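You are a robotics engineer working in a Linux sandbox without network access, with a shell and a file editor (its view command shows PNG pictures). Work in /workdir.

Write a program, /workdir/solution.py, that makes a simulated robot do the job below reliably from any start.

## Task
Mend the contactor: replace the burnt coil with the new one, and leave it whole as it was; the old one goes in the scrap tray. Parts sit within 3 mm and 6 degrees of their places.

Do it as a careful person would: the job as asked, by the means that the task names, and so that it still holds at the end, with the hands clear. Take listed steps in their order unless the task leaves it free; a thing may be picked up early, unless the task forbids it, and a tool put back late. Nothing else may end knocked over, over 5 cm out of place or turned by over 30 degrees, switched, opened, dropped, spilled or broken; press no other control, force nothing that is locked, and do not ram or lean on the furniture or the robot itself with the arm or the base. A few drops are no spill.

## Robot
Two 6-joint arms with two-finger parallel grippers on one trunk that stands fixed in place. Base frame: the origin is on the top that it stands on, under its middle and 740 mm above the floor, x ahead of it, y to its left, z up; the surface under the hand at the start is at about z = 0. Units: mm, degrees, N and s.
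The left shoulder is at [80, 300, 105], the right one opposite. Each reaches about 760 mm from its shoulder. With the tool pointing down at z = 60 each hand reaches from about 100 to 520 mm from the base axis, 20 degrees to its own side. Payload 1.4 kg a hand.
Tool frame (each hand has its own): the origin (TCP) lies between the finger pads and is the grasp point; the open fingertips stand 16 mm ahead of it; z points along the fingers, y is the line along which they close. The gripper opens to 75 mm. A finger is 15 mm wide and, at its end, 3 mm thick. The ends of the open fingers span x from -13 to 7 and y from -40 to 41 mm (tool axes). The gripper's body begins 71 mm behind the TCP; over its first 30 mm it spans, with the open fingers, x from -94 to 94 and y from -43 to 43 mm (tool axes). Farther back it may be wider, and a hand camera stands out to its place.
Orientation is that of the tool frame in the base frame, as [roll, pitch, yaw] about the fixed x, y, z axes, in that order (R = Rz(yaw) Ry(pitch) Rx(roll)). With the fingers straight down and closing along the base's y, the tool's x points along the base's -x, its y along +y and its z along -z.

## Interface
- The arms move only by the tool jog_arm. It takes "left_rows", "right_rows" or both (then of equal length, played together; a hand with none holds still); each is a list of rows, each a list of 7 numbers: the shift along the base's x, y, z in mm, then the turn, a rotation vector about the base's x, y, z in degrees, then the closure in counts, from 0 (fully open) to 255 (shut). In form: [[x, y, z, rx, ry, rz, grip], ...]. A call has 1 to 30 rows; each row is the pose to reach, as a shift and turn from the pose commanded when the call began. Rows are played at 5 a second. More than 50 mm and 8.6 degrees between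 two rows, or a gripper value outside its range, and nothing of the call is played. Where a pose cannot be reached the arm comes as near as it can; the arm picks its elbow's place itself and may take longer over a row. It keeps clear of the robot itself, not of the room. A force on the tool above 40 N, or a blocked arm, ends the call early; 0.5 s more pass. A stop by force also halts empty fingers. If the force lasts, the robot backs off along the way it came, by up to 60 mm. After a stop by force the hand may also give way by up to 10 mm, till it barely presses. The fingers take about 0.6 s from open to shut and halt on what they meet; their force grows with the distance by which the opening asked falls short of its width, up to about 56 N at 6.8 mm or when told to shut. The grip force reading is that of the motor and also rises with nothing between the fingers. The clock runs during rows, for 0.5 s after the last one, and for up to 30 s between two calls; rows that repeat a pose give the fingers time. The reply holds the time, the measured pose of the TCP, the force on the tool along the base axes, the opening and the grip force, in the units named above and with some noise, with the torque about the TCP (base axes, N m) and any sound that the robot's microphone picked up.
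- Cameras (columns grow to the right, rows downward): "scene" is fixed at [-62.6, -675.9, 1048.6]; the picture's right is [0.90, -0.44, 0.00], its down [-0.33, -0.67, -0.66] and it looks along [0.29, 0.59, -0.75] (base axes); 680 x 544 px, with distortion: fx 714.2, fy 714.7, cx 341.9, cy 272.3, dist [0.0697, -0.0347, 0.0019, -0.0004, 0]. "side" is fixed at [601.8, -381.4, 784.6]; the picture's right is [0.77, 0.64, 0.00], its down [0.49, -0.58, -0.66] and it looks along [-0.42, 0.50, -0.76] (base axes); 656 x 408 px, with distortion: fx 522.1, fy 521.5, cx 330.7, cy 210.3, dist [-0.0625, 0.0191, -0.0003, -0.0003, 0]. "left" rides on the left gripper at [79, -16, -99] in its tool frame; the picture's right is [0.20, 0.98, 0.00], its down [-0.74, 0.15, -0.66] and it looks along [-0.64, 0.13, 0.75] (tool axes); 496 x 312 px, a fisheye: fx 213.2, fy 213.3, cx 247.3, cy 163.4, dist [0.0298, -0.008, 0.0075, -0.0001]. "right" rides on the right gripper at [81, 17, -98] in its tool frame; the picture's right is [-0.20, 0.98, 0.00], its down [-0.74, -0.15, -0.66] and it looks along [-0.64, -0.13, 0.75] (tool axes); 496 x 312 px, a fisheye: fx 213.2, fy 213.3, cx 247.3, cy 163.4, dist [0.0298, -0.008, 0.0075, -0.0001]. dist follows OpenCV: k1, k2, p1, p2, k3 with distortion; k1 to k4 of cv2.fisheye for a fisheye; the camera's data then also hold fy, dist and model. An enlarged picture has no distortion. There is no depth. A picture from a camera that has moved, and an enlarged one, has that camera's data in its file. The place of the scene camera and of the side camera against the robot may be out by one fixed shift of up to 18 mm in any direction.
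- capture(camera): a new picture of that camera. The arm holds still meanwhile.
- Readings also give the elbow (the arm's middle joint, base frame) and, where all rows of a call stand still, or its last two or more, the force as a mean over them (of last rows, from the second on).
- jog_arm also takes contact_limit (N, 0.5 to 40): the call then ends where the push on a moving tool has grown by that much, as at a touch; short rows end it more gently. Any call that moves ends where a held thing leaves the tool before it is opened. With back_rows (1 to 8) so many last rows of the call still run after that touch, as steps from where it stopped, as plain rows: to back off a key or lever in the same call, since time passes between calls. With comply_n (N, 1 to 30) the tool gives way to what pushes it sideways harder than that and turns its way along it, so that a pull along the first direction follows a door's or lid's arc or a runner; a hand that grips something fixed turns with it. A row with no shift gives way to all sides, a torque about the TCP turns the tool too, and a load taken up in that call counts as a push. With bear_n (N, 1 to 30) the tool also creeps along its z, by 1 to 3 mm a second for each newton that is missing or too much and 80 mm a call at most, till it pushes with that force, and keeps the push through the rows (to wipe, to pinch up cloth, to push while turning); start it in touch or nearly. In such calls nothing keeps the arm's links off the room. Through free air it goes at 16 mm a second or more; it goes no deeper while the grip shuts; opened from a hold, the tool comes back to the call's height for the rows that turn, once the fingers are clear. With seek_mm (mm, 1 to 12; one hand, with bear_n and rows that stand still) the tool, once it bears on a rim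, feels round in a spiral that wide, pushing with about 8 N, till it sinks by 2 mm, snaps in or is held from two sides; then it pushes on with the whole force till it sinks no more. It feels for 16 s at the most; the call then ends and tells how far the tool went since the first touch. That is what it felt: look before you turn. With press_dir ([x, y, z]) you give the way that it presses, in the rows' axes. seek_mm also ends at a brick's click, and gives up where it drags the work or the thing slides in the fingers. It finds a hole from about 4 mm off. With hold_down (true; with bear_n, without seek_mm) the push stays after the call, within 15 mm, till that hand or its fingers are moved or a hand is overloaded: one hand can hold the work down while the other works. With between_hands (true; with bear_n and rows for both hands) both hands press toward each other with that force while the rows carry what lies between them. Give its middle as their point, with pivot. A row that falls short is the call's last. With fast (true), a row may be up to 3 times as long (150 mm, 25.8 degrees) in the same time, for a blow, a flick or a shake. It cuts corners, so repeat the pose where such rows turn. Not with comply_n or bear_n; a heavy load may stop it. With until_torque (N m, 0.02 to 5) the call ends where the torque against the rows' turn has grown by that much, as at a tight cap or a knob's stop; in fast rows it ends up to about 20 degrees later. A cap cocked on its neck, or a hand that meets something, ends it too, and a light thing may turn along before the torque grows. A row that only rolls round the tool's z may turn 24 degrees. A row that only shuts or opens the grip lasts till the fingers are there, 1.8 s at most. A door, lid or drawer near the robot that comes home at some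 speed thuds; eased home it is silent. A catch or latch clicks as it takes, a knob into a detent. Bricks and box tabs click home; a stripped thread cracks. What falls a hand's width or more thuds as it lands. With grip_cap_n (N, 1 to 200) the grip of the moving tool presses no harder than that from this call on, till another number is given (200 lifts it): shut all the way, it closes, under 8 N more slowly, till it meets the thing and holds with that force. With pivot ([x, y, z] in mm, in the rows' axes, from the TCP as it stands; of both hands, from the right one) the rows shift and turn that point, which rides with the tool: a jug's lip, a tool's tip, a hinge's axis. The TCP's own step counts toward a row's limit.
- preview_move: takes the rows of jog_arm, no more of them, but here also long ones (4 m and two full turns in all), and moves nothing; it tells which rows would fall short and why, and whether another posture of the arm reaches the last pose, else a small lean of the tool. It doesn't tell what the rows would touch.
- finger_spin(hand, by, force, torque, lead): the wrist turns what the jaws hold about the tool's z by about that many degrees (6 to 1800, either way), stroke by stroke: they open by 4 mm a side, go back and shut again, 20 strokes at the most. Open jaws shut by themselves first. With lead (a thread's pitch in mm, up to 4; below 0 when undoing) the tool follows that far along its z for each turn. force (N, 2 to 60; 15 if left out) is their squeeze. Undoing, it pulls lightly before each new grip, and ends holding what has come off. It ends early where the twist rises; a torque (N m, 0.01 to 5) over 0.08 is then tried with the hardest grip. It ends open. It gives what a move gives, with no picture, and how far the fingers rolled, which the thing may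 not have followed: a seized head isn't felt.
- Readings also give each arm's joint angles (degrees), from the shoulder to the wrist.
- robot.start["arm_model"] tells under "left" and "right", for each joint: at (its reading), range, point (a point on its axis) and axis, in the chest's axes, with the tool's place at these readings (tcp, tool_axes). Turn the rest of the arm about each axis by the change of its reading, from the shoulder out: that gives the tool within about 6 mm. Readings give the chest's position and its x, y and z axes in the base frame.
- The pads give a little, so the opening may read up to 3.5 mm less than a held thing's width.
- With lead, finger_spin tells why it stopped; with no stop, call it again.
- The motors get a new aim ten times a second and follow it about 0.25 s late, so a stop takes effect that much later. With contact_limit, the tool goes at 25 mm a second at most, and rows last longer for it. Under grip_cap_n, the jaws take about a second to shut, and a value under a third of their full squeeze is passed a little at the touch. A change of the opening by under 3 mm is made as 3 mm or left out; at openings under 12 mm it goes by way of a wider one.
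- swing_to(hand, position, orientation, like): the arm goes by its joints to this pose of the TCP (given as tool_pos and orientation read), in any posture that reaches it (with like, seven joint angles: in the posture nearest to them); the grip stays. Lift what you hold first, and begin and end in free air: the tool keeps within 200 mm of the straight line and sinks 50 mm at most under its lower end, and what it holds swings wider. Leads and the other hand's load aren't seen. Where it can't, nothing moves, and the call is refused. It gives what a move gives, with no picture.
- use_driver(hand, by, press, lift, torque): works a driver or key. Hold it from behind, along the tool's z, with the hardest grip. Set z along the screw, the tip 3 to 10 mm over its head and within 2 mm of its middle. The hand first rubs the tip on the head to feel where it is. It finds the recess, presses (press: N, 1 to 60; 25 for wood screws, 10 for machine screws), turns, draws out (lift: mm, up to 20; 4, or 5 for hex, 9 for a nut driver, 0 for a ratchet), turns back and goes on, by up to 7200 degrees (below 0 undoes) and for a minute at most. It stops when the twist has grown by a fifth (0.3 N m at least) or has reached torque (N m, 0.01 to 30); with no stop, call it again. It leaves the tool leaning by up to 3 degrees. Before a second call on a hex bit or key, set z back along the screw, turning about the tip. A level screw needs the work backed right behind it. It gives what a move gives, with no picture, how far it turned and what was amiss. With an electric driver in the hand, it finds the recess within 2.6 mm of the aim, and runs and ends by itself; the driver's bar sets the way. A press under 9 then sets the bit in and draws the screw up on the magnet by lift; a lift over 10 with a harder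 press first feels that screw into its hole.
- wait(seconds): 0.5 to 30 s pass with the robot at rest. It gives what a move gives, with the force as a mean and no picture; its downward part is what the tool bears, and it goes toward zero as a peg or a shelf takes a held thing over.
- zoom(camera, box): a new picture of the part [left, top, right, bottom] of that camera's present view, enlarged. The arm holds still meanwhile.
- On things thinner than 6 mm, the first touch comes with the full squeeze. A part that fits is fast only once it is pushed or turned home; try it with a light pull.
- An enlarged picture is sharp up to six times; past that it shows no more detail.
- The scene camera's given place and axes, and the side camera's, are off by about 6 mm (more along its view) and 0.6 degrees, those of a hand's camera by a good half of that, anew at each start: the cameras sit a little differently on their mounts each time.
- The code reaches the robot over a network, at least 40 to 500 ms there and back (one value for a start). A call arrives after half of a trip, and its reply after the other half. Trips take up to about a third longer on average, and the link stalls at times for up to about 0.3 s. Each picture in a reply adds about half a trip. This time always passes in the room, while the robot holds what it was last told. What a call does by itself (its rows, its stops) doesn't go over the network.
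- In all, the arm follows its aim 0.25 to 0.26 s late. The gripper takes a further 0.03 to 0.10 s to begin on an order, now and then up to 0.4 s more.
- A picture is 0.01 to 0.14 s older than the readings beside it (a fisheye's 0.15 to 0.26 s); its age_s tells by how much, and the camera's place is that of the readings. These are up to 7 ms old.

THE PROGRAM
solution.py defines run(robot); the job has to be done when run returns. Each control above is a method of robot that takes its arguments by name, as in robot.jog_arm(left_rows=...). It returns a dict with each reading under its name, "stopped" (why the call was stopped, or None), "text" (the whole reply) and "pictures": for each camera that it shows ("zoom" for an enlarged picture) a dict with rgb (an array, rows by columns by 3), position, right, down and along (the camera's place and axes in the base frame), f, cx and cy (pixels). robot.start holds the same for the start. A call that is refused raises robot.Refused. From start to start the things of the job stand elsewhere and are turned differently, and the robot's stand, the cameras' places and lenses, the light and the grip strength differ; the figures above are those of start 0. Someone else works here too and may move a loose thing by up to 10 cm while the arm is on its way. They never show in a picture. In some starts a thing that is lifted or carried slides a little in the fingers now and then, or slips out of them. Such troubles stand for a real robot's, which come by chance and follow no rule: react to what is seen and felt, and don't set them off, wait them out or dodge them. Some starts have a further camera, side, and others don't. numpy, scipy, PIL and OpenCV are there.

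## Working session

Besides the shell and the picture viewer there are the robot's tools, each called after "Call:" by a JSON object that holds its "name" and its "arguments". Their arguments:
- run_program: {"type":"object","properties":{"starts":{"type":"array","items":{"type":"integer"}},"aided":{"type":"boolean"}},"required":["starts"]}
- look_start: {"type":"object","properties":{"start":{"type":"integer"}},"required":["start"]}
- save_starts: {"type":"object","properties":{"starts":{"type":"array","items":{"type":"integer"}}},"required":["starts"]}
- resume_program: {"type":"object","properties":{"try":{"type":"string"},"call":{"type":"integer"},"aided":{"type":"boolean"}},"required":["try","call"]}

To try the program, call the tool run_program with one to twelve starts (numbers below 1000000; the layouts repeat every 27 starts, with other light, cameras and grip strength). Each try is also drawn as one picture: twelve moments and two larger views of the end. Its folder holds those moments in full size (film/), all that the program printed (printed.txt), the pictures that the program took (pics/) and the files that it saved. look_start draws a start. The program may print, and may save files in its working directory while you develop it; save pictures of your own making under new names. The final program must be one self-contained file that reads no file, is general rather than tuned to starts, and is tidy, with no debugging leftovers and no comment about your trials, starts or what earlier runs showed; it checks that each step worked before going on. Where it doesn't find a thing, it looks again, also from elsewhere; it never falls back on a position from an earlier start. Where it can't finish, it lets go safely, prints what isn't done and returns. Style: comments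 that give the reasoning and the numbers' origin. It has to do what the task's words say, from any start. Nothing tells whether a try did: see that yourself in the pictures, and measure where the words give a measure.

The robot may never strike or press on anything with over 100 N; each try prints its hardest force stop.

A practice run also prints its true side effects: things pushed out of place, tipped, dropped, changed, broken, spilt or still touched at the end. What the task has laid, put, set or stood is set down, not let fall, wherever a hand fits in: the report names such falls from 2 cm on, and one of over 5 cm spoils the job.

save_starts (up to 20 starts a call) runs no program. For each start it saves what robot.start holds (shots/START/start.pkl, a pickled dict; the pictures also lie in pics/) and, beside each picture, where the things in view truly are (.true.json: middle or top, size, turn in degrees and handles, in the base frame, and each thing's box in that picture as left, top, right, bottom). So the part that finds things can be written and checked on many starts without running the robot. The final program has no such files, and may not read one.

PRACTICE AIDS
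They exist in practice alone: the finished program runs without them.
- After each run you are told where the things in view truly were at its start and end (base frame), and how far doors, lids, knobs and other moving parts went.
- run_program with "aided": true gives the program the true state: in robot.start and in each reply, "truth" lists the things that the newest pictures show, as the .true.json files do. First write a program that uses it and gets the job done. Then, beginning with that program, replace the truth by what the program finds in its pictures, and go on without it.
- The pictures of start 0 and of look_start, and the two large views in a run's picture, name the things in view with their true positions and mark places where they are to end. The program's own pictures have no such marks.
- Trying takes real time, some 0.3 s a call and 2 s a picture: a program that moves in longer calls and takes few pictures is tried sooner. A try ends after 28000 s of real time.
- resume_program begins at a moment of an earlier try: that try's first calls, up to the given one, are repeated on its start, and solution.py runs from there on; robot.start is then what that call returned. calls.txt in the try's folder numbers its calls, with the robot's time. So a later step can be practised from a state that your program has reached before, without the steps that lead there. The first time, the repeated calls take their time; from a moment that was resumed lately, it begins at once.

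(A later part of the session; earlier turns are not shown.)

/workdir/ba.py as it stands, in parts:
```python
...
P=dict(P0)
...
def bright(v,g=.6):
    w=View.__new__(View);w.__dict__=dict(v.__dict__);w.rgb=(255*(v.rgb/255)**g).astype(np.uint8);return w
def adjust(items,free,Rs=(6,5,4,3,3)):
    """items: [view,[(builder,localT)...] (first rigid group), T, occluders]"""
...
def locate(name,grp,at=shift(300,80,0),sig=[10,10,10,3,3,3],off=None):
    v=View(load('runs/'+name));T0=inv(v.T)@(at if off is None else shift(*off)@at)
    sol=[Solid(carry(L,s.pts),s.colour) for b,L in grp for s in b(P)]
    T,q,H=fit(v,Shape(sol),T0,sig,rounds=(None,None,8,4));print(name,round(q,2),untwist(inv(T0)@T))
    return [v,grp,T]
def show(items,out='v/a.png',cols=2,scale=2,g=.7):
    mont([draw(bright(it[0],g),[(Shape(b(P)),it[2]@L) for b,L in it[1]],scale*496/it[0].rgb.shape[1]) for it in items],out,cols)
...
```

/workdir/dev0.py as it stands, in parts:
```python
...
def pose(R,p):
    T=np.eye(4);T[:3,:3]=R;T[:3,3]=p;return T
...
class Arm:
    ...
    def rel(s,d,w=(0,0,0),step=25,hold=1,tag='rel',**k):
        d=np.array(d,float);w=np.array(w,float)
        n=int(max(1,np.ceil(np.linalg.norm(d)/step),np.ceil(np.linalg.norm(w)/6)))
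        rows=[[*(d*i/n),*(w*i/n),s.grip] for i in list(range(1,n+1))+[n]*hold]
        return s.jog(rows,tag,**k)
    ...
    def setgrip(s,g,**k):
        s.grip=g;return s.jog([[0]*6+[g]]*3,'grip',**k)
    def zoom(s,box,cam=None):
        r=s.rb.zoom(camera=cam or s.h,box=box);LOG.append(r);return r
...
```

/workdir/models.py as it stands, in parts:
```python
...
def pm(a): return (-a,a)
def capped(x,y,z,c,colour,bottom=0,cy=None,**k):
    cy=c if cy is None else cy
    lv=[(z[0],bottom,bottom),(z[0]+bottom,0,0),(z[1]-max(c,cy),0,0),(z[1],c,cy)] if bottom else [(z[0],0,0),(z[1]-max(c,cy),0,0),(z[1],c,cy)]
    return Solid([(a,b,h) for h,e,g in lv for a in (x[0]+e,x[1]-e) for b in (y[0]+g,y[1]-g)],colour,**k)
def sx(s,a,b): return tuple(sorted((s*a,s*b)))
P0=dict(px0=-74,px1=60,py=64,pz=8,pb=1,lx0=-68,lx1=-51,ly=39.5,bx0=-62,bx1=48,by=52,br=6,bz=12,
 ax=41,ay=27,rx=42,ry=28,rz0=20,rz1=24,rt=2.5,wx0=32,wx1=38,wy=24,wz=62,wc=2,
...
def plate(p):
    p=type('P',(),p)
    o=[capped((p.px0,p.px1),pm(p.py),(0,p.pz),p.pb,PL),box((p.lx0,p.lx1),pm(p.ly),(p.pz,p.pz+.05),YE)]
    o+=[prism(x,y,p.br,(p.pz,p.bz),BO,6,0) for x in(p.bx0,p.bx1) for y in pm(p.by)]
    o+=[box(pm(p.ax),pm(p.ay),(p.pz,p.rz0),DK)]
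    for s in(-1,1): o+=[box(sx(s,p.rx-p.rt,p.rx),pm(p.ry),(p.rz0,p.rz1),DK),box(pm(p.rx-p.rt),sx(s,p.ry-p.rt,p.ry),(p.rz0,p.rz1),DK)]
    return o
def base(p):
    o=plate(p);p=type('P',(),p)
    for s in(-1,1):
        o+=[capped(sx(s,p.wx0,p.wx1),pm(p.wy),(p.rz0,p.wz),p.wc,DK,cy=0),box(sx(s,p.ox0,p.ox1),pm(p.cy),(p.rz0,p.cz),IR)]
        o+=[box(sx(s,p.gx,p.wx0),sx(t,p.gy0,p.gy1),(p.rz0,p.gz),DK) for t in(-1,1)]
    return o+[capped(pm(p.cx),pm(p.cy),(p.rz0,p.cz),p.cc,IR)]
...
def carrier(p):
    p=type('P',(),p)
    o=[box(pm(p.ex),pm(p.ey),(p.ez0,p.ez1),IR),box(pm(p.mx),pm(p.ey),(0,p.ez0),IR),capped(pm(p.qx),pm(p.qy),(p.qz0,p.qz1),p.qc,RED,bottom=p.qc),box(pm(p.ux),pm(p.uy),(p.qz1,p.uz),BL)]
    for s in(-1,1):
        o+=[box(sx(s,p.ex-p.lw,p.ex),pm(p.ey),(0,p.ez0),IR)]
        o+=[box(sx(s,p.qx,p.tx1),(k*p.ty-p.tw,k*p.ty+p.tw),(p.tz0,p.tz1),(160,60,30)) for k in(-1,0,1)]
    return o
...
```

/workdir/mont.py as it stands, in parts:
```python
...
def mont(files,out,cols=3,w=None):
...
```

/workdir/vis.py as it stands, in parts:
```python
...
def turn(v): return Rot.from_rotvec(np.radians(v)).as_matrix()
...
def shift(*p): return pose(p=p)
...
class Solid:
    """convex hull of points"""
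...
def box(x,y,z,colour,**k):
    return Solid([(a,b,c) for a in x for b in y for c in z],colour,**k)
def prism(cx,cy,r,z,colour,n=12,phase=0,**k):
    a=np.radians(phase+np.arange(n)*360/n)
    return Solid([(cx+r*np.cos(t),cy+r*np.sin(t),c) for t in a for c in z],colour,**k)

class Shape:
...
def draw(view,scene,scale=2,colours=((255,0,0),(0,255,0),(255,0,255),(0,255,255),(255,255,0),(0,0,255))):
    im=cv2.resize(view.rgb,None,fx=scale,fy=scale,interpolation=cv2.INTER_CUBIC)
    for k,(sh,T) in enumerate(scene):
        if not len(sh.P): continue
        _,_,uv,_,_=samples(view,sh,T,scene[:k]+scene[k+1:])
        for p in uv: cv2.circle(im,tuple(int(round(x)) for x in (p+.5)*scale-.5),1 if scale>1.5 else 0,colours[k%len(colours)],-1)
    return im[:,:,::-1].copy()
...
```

View /workdir/v/a.png

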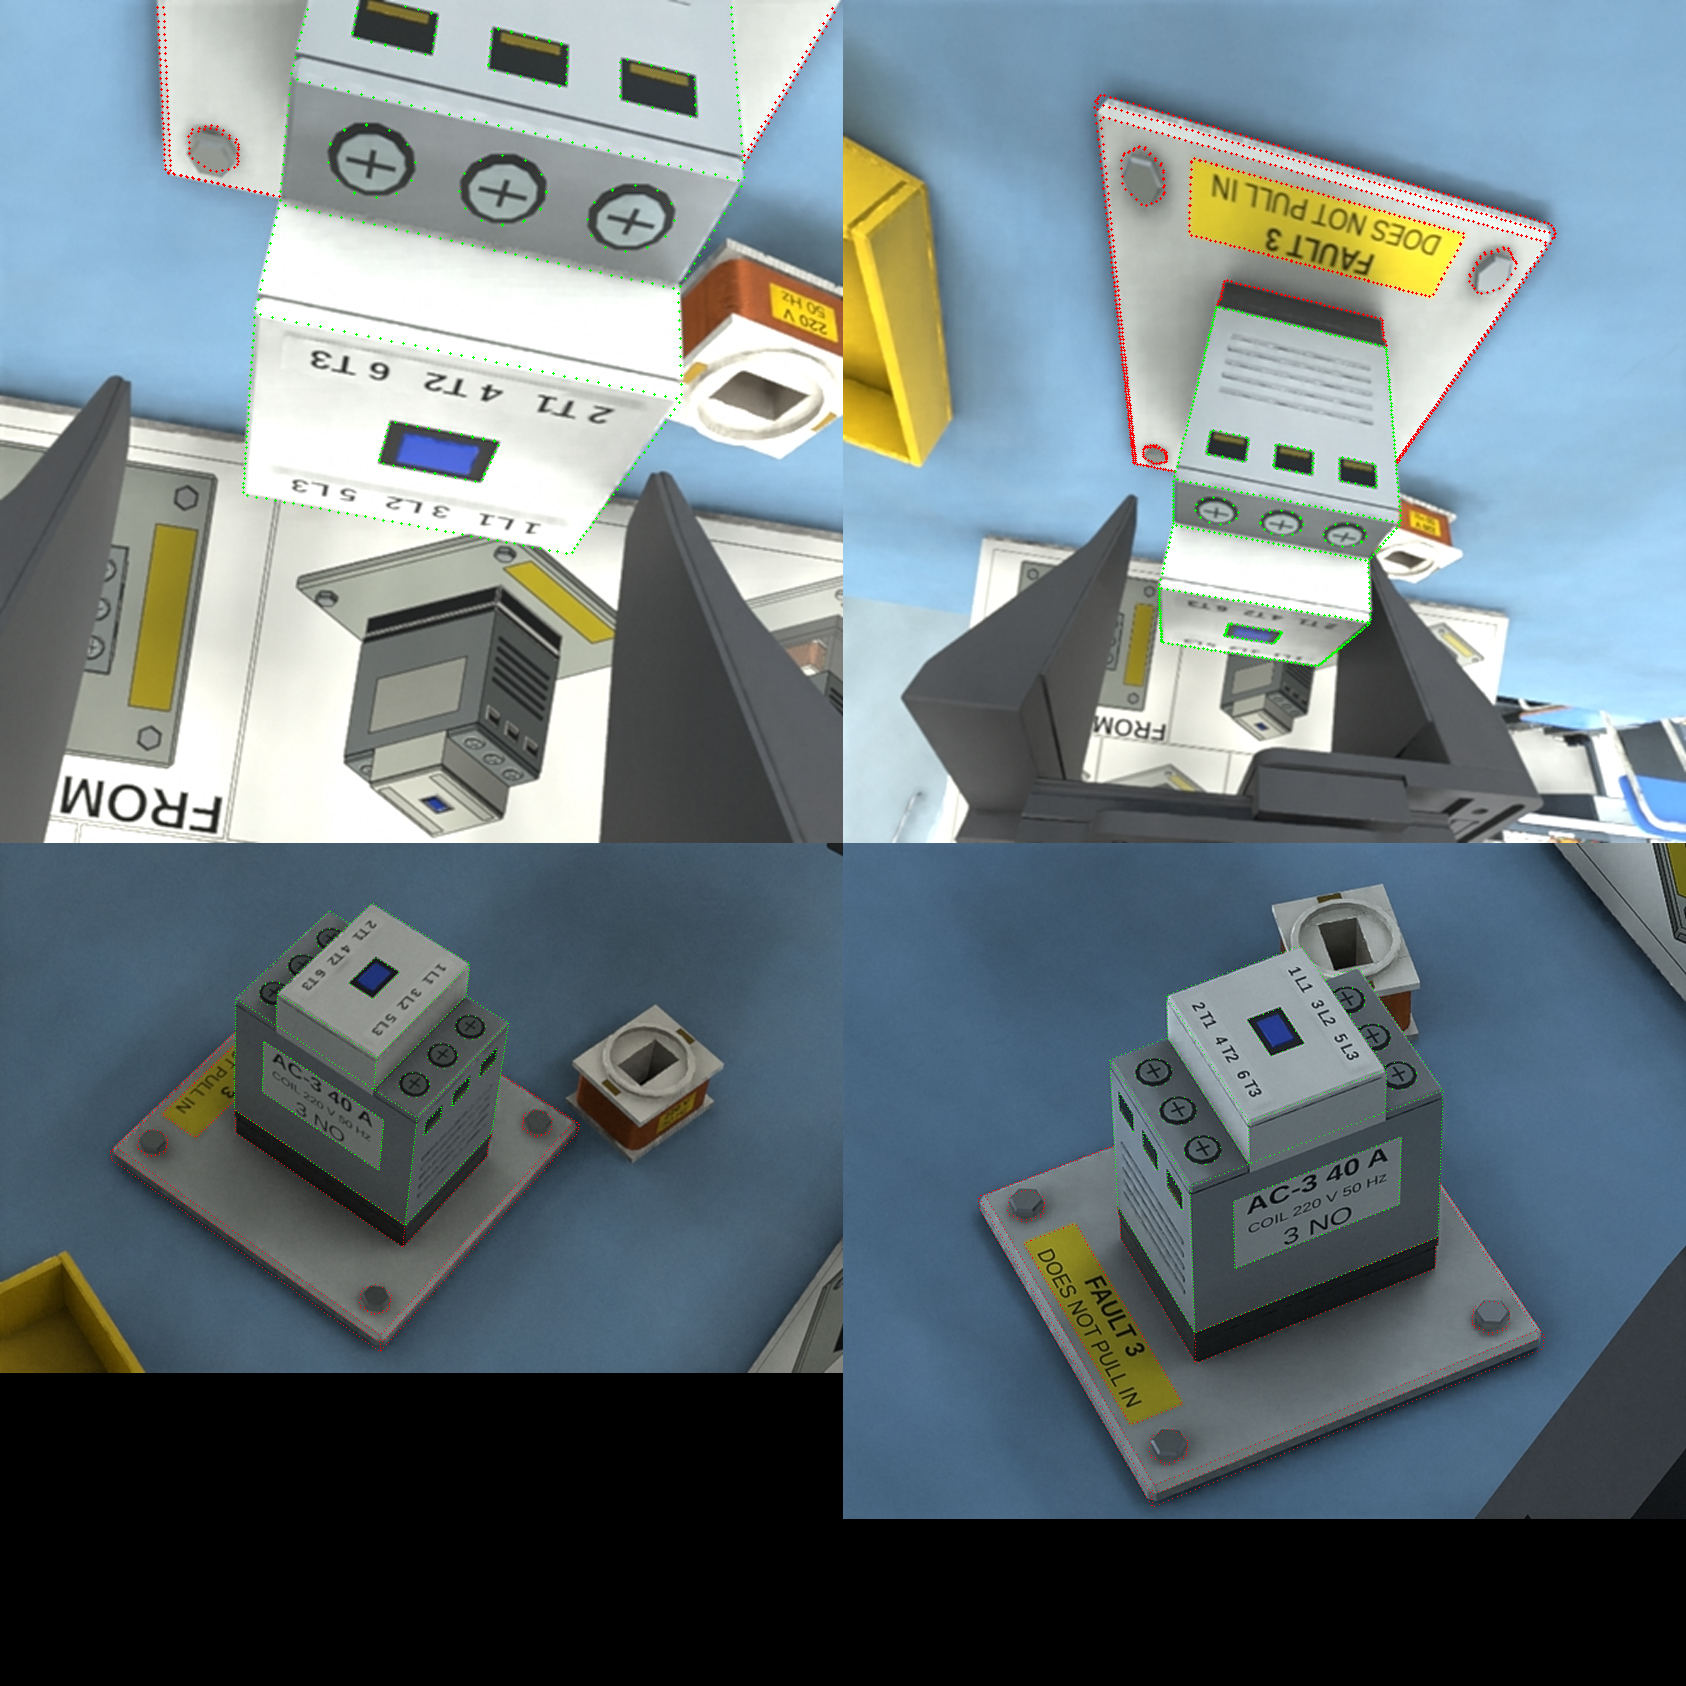

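```bash
cd /workdir; cat > t3.py <<'E'
from ba import *
P.update(px0=-75,px1=60,py=65,pz=8,pb=1.5,lx0=-70,lx1=-52,ly=40,bx0=-63,bx1=48,by=53,br=6,bz=12,ax=41.5,ay=27.5,vz=70,tx=22.5,hy=17,hw=5,hz0=52,hz1=60,sx=32.5,sy=17,sr=5.75,ix=5.5,iy=8,kx=28,kz0=23.5,kz1=55.5)
G=[(base,I)]
d='006_start0/pics/'
its=[locate(d+n+'_zoom',G,off=(5,6,0),sig=[5,5,5,2,2,2]) for n in ['166','167','171','172']]
its+=[locate(d+'161_zoom',G,off=(0,-20,0),sig=[3,3,3,.5,.5,.5]),locate(d+'162_zoom',G,off=(-3.5,-11,1),sig=[3,3,3,.5,.5,.5])]
its+=[locate(d+n+'_zoom',G) for n in ['146','158']]
adjust(its,'rx ry rz0 rt ax ay wx0 wx1 wy wz wc gx gy0 gy1 gz cx cy cz cc ox0 ox1 bz br'.split(),(8,8,6,5,4,3,3,3,3))
show([its[k] for k in(1,3,4,6)],scale=1.7,g=.55)
E
time python3 t3.py
```

```text
006_start0/pics/166_zoom 0.79 [ 0.85  1.3  -3.71  2.    1.44  0.52]
006_start0/pics/167_zoom 0.58 [ 0.28  1.59 -3.32  2.19  1.72  0.68]
006_start0/pics/171_zoom 0.79 [-1.19  0.77 -2.15  1.9   1.14  0.37]
006_start0/pics/172_zoom 0.63 [-1.31  1.21 -2.94  2.08  1.25  0.38]
006_start0/pics/161_zoom 0.51 [ 0.85  0.77 -1.91 -0.82  0.02  0.01]
006_start0/pics/162_zoom 0.54 [-0.52  1.73 -3.27 -0.19 -0.08  0.03]
006_start0/pics/146_zoom 0.4 [-3.27  3.74 10.48  2.04  1.35 -1.96]
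006_start0/pics/158_zoom 0.42 [-5.93  5.31  4.93  1.61  1.03 -2.67]
{'rx': (42.0, 0.02), 'ry': (28.1, 0.01), 'rz0': (19.67, 0.04), 'rt': (3.19, 0.01), 'ax': (41.81, 0.02), 'ay': (27.38, 0.02), 'wx0': (32.56, 0.01), 'wx1': (38.61, 0.01), 'wy': (24.5, 0.02), 'wz': (63.99, 0.03), 'wc': (2.02, 0.01), 'gx': (26.09, 0.01), 'gy0': (10.48, 0.02), 'gy1': (14.56, 0.02), 'gz': (62.56, 0.03), 'cx': (6.04, 0.01), 'cy': (10.0, 0.01), 'cz': (45.9, 0.03), 'cc': (1.48, 0.02), 'ox0': (23.97, 0.02), 'ox1': (30.67, 0.03), 'bz': (8.37, 0.07), 'br': (6.72, 0.03)}
real	0m10.500s
user	0m13.110s
sys	0m0.100s
```

View /workdir/v/a.png

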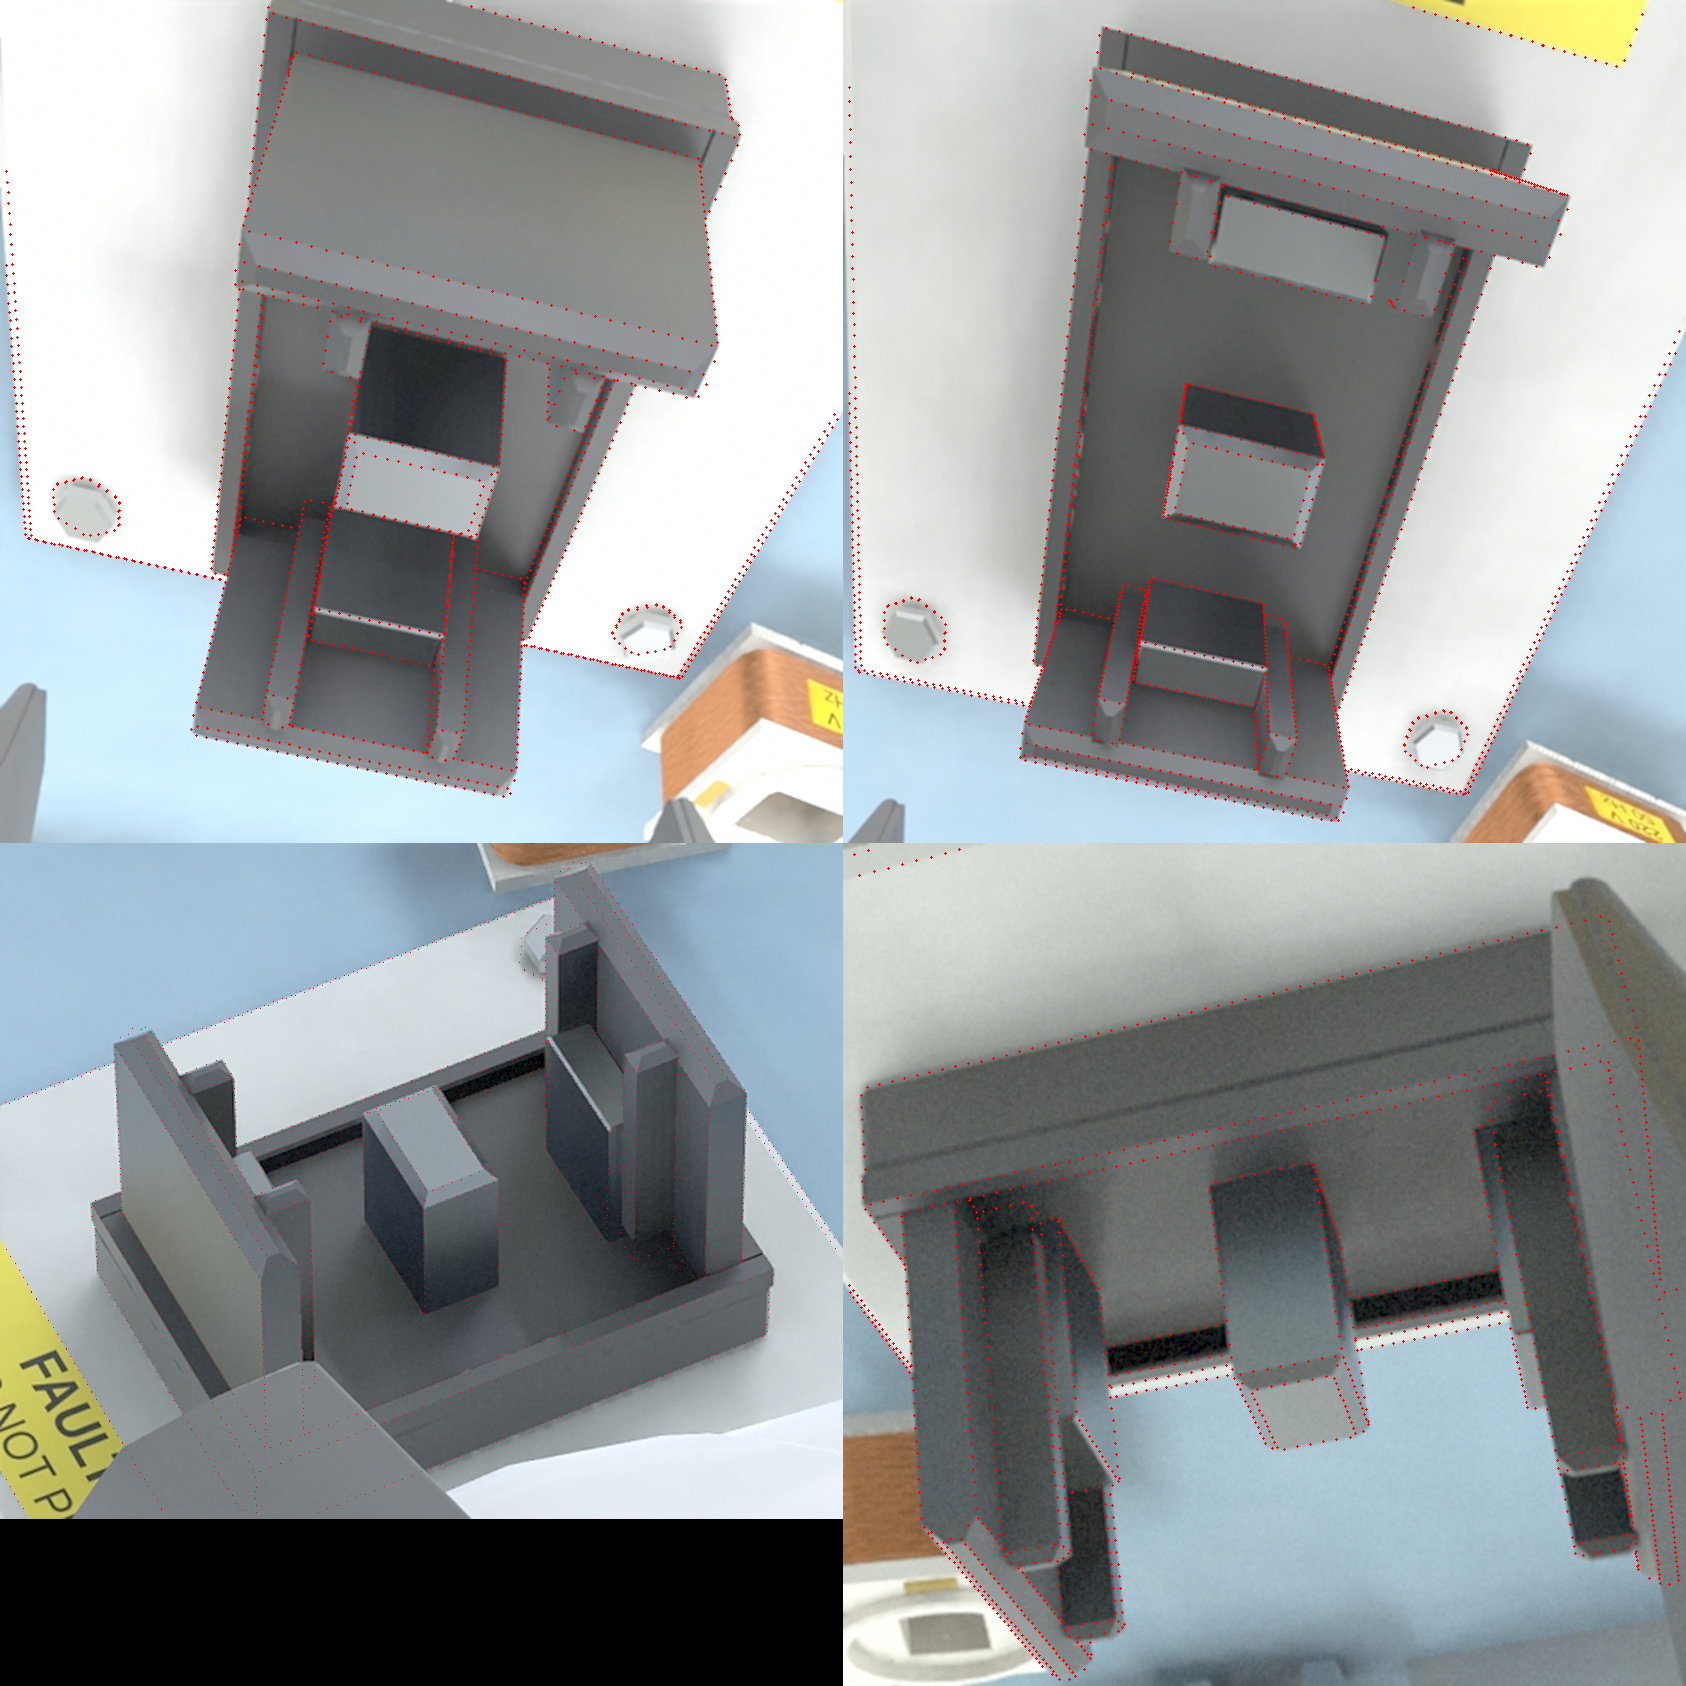

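```bash
cd /workdir; python3 - <<'E'
s=open('models.py').read()
s=s.replace("o+=[prism(x,y,p.br,(p.pz,p.bz),BO,6,0) for x in(p.bx0,p.bx1) for y in pm(p.by)]\n    ","")
s=s.replace("(p.rz0,p.wz),p.wc,DK,cy=0)","(p.rz0,p.wz),p.wc,DK)").replace("box(sx(s,p.gx,p.wx0),sx(t,p.gy0,p.gy1),(p.rz0,p.gz),DK)","capped(sx(s,p.gx,p.wx0),sx(t,p.gy0,p.gy1),(p.rz0,p.gz),1.4,DK)")
s=s.replace("o=[box(pm(p.ex),pm(p.ey),(p.ez0,p.ez1),IR),box(pm(p.mx),pm(p.ey),(0,p.ez0),IR),","o=[box(pm(p.ex),pm(p.ey),(p.ez0,p.ez1),IR),capped(pm(p.mx),pm(p.ey),(0,p.ez0),0,IR,bottom=p.lc),")
s=s.replace("o+=[box(sx(s,p.ex-p.lw,p.ex),pm(p.ey),(0,p.ez0),IR)]","o+=[capped(sx(s,p.ex-p.lw,p.ex),pm(p.ey),(0,p.ez0),0,IR,bottom=p.lc)]").replace("P0=dict(","P0=dict(lc=1.5,")
s=s.replace("    return Solid([(a,b,h) for h,e,g in lv for","    if c==0: lv=lv[:-1]\n    return Solid([(a,b,h) for h,e,g in lv for")
open('models.py','w').write(s)
E
cat > t4.py <<'E'
from ba import *
P.update(rx=42,ry=28,rz0=20,rt=3,ax=41.7,ay=27.5,wx0=32.5,wx1=38.5,wy=24.5,wz=64,wc=2,gx=26,gy0=10.6,gy1=14.6,gz=64,cx=6,cy=10,cz=46,cc=1.5,ox0=24,ox1=31)
G=[(base,I),(burnt,shift(0,0,20)),(carrier,shift(0,0,54))]
d='005_start0/pics/'
its=[locate(d+n+'_zoom',G,off=(5,6,0),sig=[5,5,5,2,2,2]) for n in ['068','069']]
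its+=[locate('004_start0/pics/044_zoom',G,off=(0,-20,0),sig=[3,3,3,.5,.5,.5]),locate('004_start0/pics/045_zoom',G,off=(-3.5,-11,1),sig=[3,3,3,.5,.5,.5])]
its+=[locate(d+'061_zoom',G,off=(-3,4,10),sig=[5,5,5,2,2,2])]
its+=[locate(d+'084_zoom',[(carrier,I)],at=shift(306,88,154.5-37),sig=[5,5,5,3,3,3]),locate(d+'085_zoom',[(carrier,I)],at=shift(297,84,154.5-37+10),sig=[6,6,6,3,3,3])]
adjust(its,'ey ez0 ez1 lw mx qx qz0 qz1 qc ux uy tx1 ty tw tz0 tz1 lc'.split(),(12,10,8,8,6,5,4,3,3,3))
show([its[k] for k in(1,2,5,6)],scale=1.7,g=.6)
E
time python3 t4.py
```

```text
005_start0/pics/068_zoom 0.86 [-0.12  3.51 -4.27  2.05  1.17  0.52]
005_start0/pics/069_zoom 0.72 [-0.15  3.8  -4.33  2.11  1.26  0.59]
004_start0/pics/044_zoom 0.68 [ 1.83  3.   -4.89 -0.33 -0.11  0.12]
004_start0/pics/045_zoom 0.7 [-1.61  3.24 -5.61  0.18  0.1  -0.04]
005_start0/pics/061_zoom 0.46 [ 0.4   7.31 -3.21  2.82  1.03 -2.14]
005_start0/pics/084_zoom 0.48 [ 3.97  2.58 -5.63  3.81 -2.    0.62]
005_start0/pics/085_zoom 0.42 [ 0.05  6.67 -4.31  0.76  1.02 -3.49]
{'ey': (9.52, 0.02), 'ez0': (14.18, 0.07), 'ez1': (22.6, 0.04), 'lw': (6.97, 0.03), 'mx': (5.51, 0.05), 'qx': (15.98, 0.01), 'qz0': (13.95, 0.04), 'qz1': (45.97, 0.03), 'qc': (1.41, 0.02), 'ux': (3.53, 0.03), 'uy': (5.84, 0.03), 'tx1': (26.89, 0.02), 'ty': (13.52, 0.02), 'tw': (3.9, 0.02), 'tz0': (31.07, 0.04), 'tz1': (32.43, 0.03), 'lc': (2.03, 0.05)}
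real	0m13.728s
user	0m16.257s
sys	0m0.087s
```

View /workdir/v/a.png

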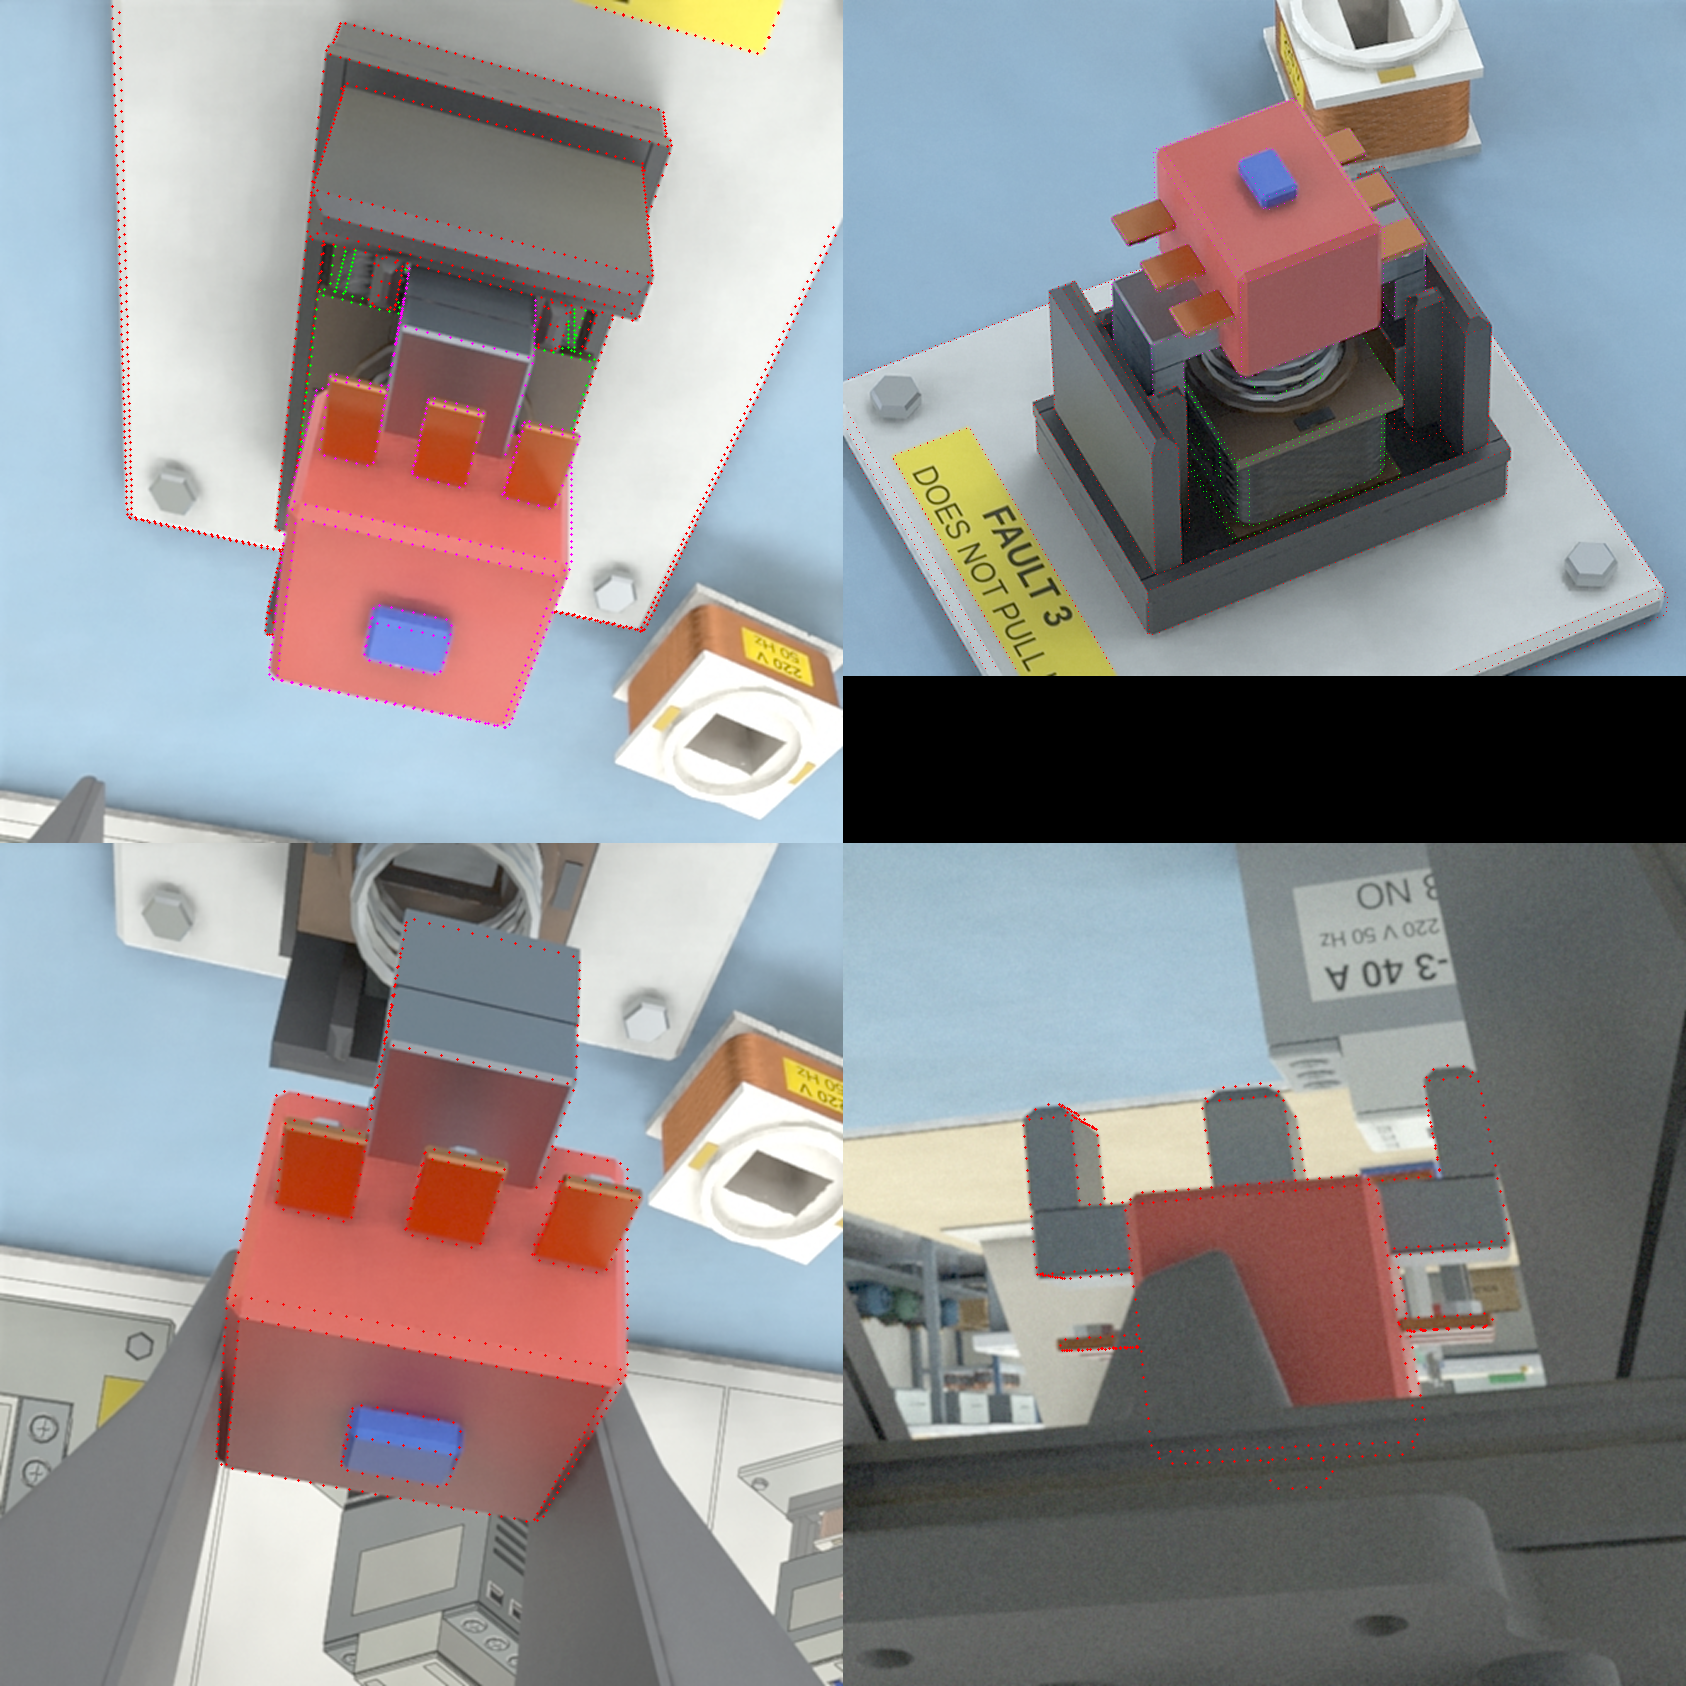

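```bash
cd /workdir; python3 - <<'E'
s=open('models.py').read()
s=s.replace("    return o\ndef burnt","""    a=np.radians(np.arange(25)*15)
    o+=[Solid([(r*np.cos(t),r*np.sin(t),z) for t in a[k:k+2] for r in(p.ri,p.ro) for z in(p.fz,p.rz)],fl) for k in range(24)]
    o+=[box(pm(p.dx),sx(s,p.dy0,p.dy1),(p.fz,p.fz+.3),(200,165,60) if la is YE else DK) for s in(-1,1)]
    return o
def burnt""").replace("P0=dict(","P0=dict(dx=3.5,dy0=19,dy1=22,")
open('models.py','w').write(s)
E
cat > t5.py <<'E'
from ba import *
P.update(ey=9.5,ez0=14,ez1=22.8,lw=7,mx=5.5,qx=16,qz0=14,qz1=46,qc=1.5,ux=3.5,uy=5.8,tx1=27,ty=13.5,tw=4,tz0=31,tz1=32.5,lc=2)
at=pose(turn([0,0,78+90]),[371,173,0]);G=[(coil,I)]
its=[locate('002_start0/pics/007_zoom',G,at,off=(-3.5,-9,-3),sig=[3,3,3,.5,.5,1]),locate('004_start0/pics/044_zoom',G,at,off=(2,-17,-5),sig=[3,3,3,.5,.5,1]),locate('005_start0/pics/069_zoom',G,at,off=(4,11,-3),sig=[3,3,3,2,2,2]),locate('005_start0/pics/084_zoom',G,at,off=(4,11,-3),sig=[3,3,3,2,2,2]),locate('004_start0/pics/045_zoom',G,at,off=(-5,-8,-5),sig=[3,3,3,.5,.5,1])]
its+=[locate('006_start0/pics/145_zoom',[(burnt,I)],shift(300,88,98),sig=[4,4,4,3,3,3])]
its+=[locate('005_start0/pics/103_zoom',[(base,I),(burnt,shift(0,0,20))],off=(5,8,-3),sig=[4,4,4,2,2,2])]
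adjust(its,'ft fz nx ny nr ox oy ro ri jy jz0 jz1 dx dy0 dy1'.split(),(8,6,5,4,3,3,3))
ims=[draw(bright(it[0],.8),[(Shape(b(P)),it[2]@L) for b,L in it[1]],3) for it in its]
mont([ims[0][250:850,1200:1900],ims[2][900:,800:],cv2.resize(ims[5],(700,700),interpolation=cv2.INTER_AREA),cv2.resize(cv2.imread('runs/005_start0/pics/103_zoom.png')[160:400,130:370],(700,700),interpolation=cv2.INTER_CUBIC),cv2.resize(cv2.imread('runs/005_start0/pics/090_zoom.png')[130:370,140:380],(700,700),interpolation=cv2.INTER_CUBIC)*2,cv2.resize(cv2.imread('runs/006_start0/pics/112_zoom.png'),(700,700))],'v/a.png',3)
E
time python3 t5.py
```

```text
002_start0/pics/007_zoom 0.79 [ 0.19  0.65  1.01  0.   -0.27  0.32]
004_start0/pics/044_zoom 0.61 [ 1.34  3.07  3.87 -0.33  0.48  0.53]
005_start0/pics/069_zoom 0.82 [ 1.17  2.02  2.2  -1.5  -0.18  0.16]
005_start0/pics/084_zoom 0.78 [ 1.2   0.41  2.73 -1.57 -0.48  0.35]
004_start0/pics/045_zoom 0.77 [ 0.44 -1.31 -1.21 -0.13 -0.   -0.26]
006_start0/pics/145_zoom 0.4 [-1.62  0.39 -0.29  1.92  0.97 -0.16]
005_start0/pics/103_zoom 0.72 [ 0.7   0.4  -1.13  2.15  1.17  0.55]
{'ft': (3.08, 0.03), 'fz': (28.1, 0.03), 'nx': (18.73, 0.03), 'ny': (21.67, 0.03), 'nr': (7.18, 0.07), 'ox': (6.6, 0.02), 'oy': (10.51, 0.03), 'ro': (18.2, 0.02), 'ri': (15.81, 0.03), 'jy': (10.6, 0.04), 'jz0': (9.05, 0.06), 'jz1': (20.91, 0.05), 'dx': (4.17, 0.05), 'dy0': (18.13, 0.05), 'dy1': (21.86, 0.05)}
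real	0m9.438s
user	0m11.308s
sys	0m0.128s
```

View /workdir/v/a.png

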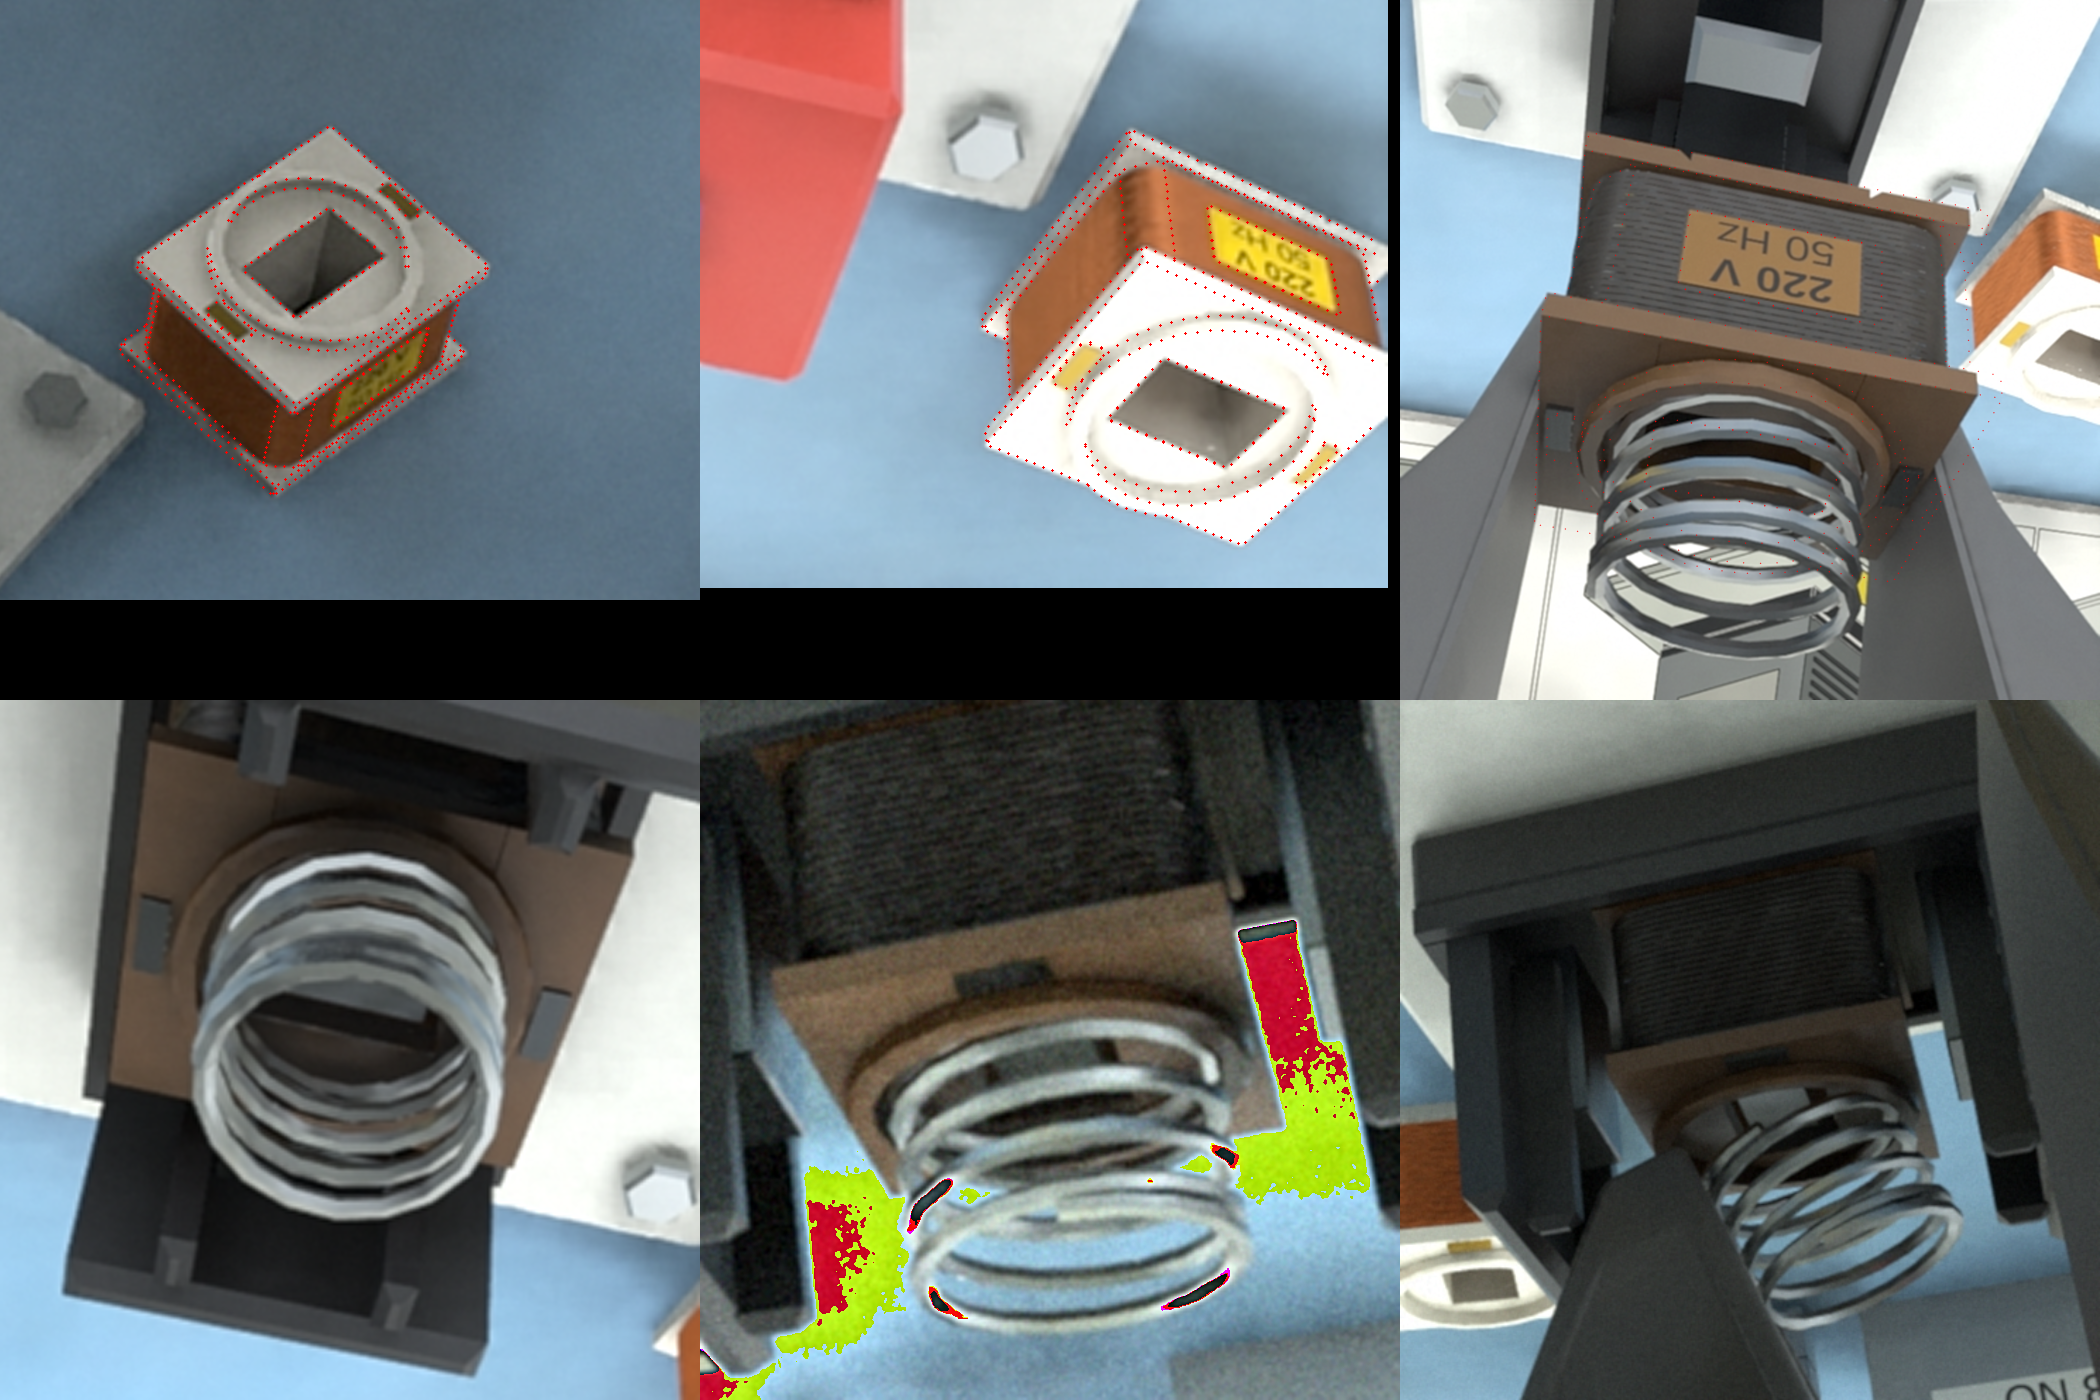

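```bash
cd /workdir; cat > solution.py <<'E'
import sys;sys.path.insert(0,'/workdir')
from dev0 import *
def run(robot):
    for h in('left','right'):
        a=Arm(robot,h)
        a.rel([-120,0,10],[0,12,0])
        a.zoom([140,100,350,230])
        a.setgrip(153)
        a.zoom([170,100,320,230])
        print({k:v for k,v in a.r.items() if k.startswith(h) and 'angles' not in k})
E
```

```text
(no output)
```

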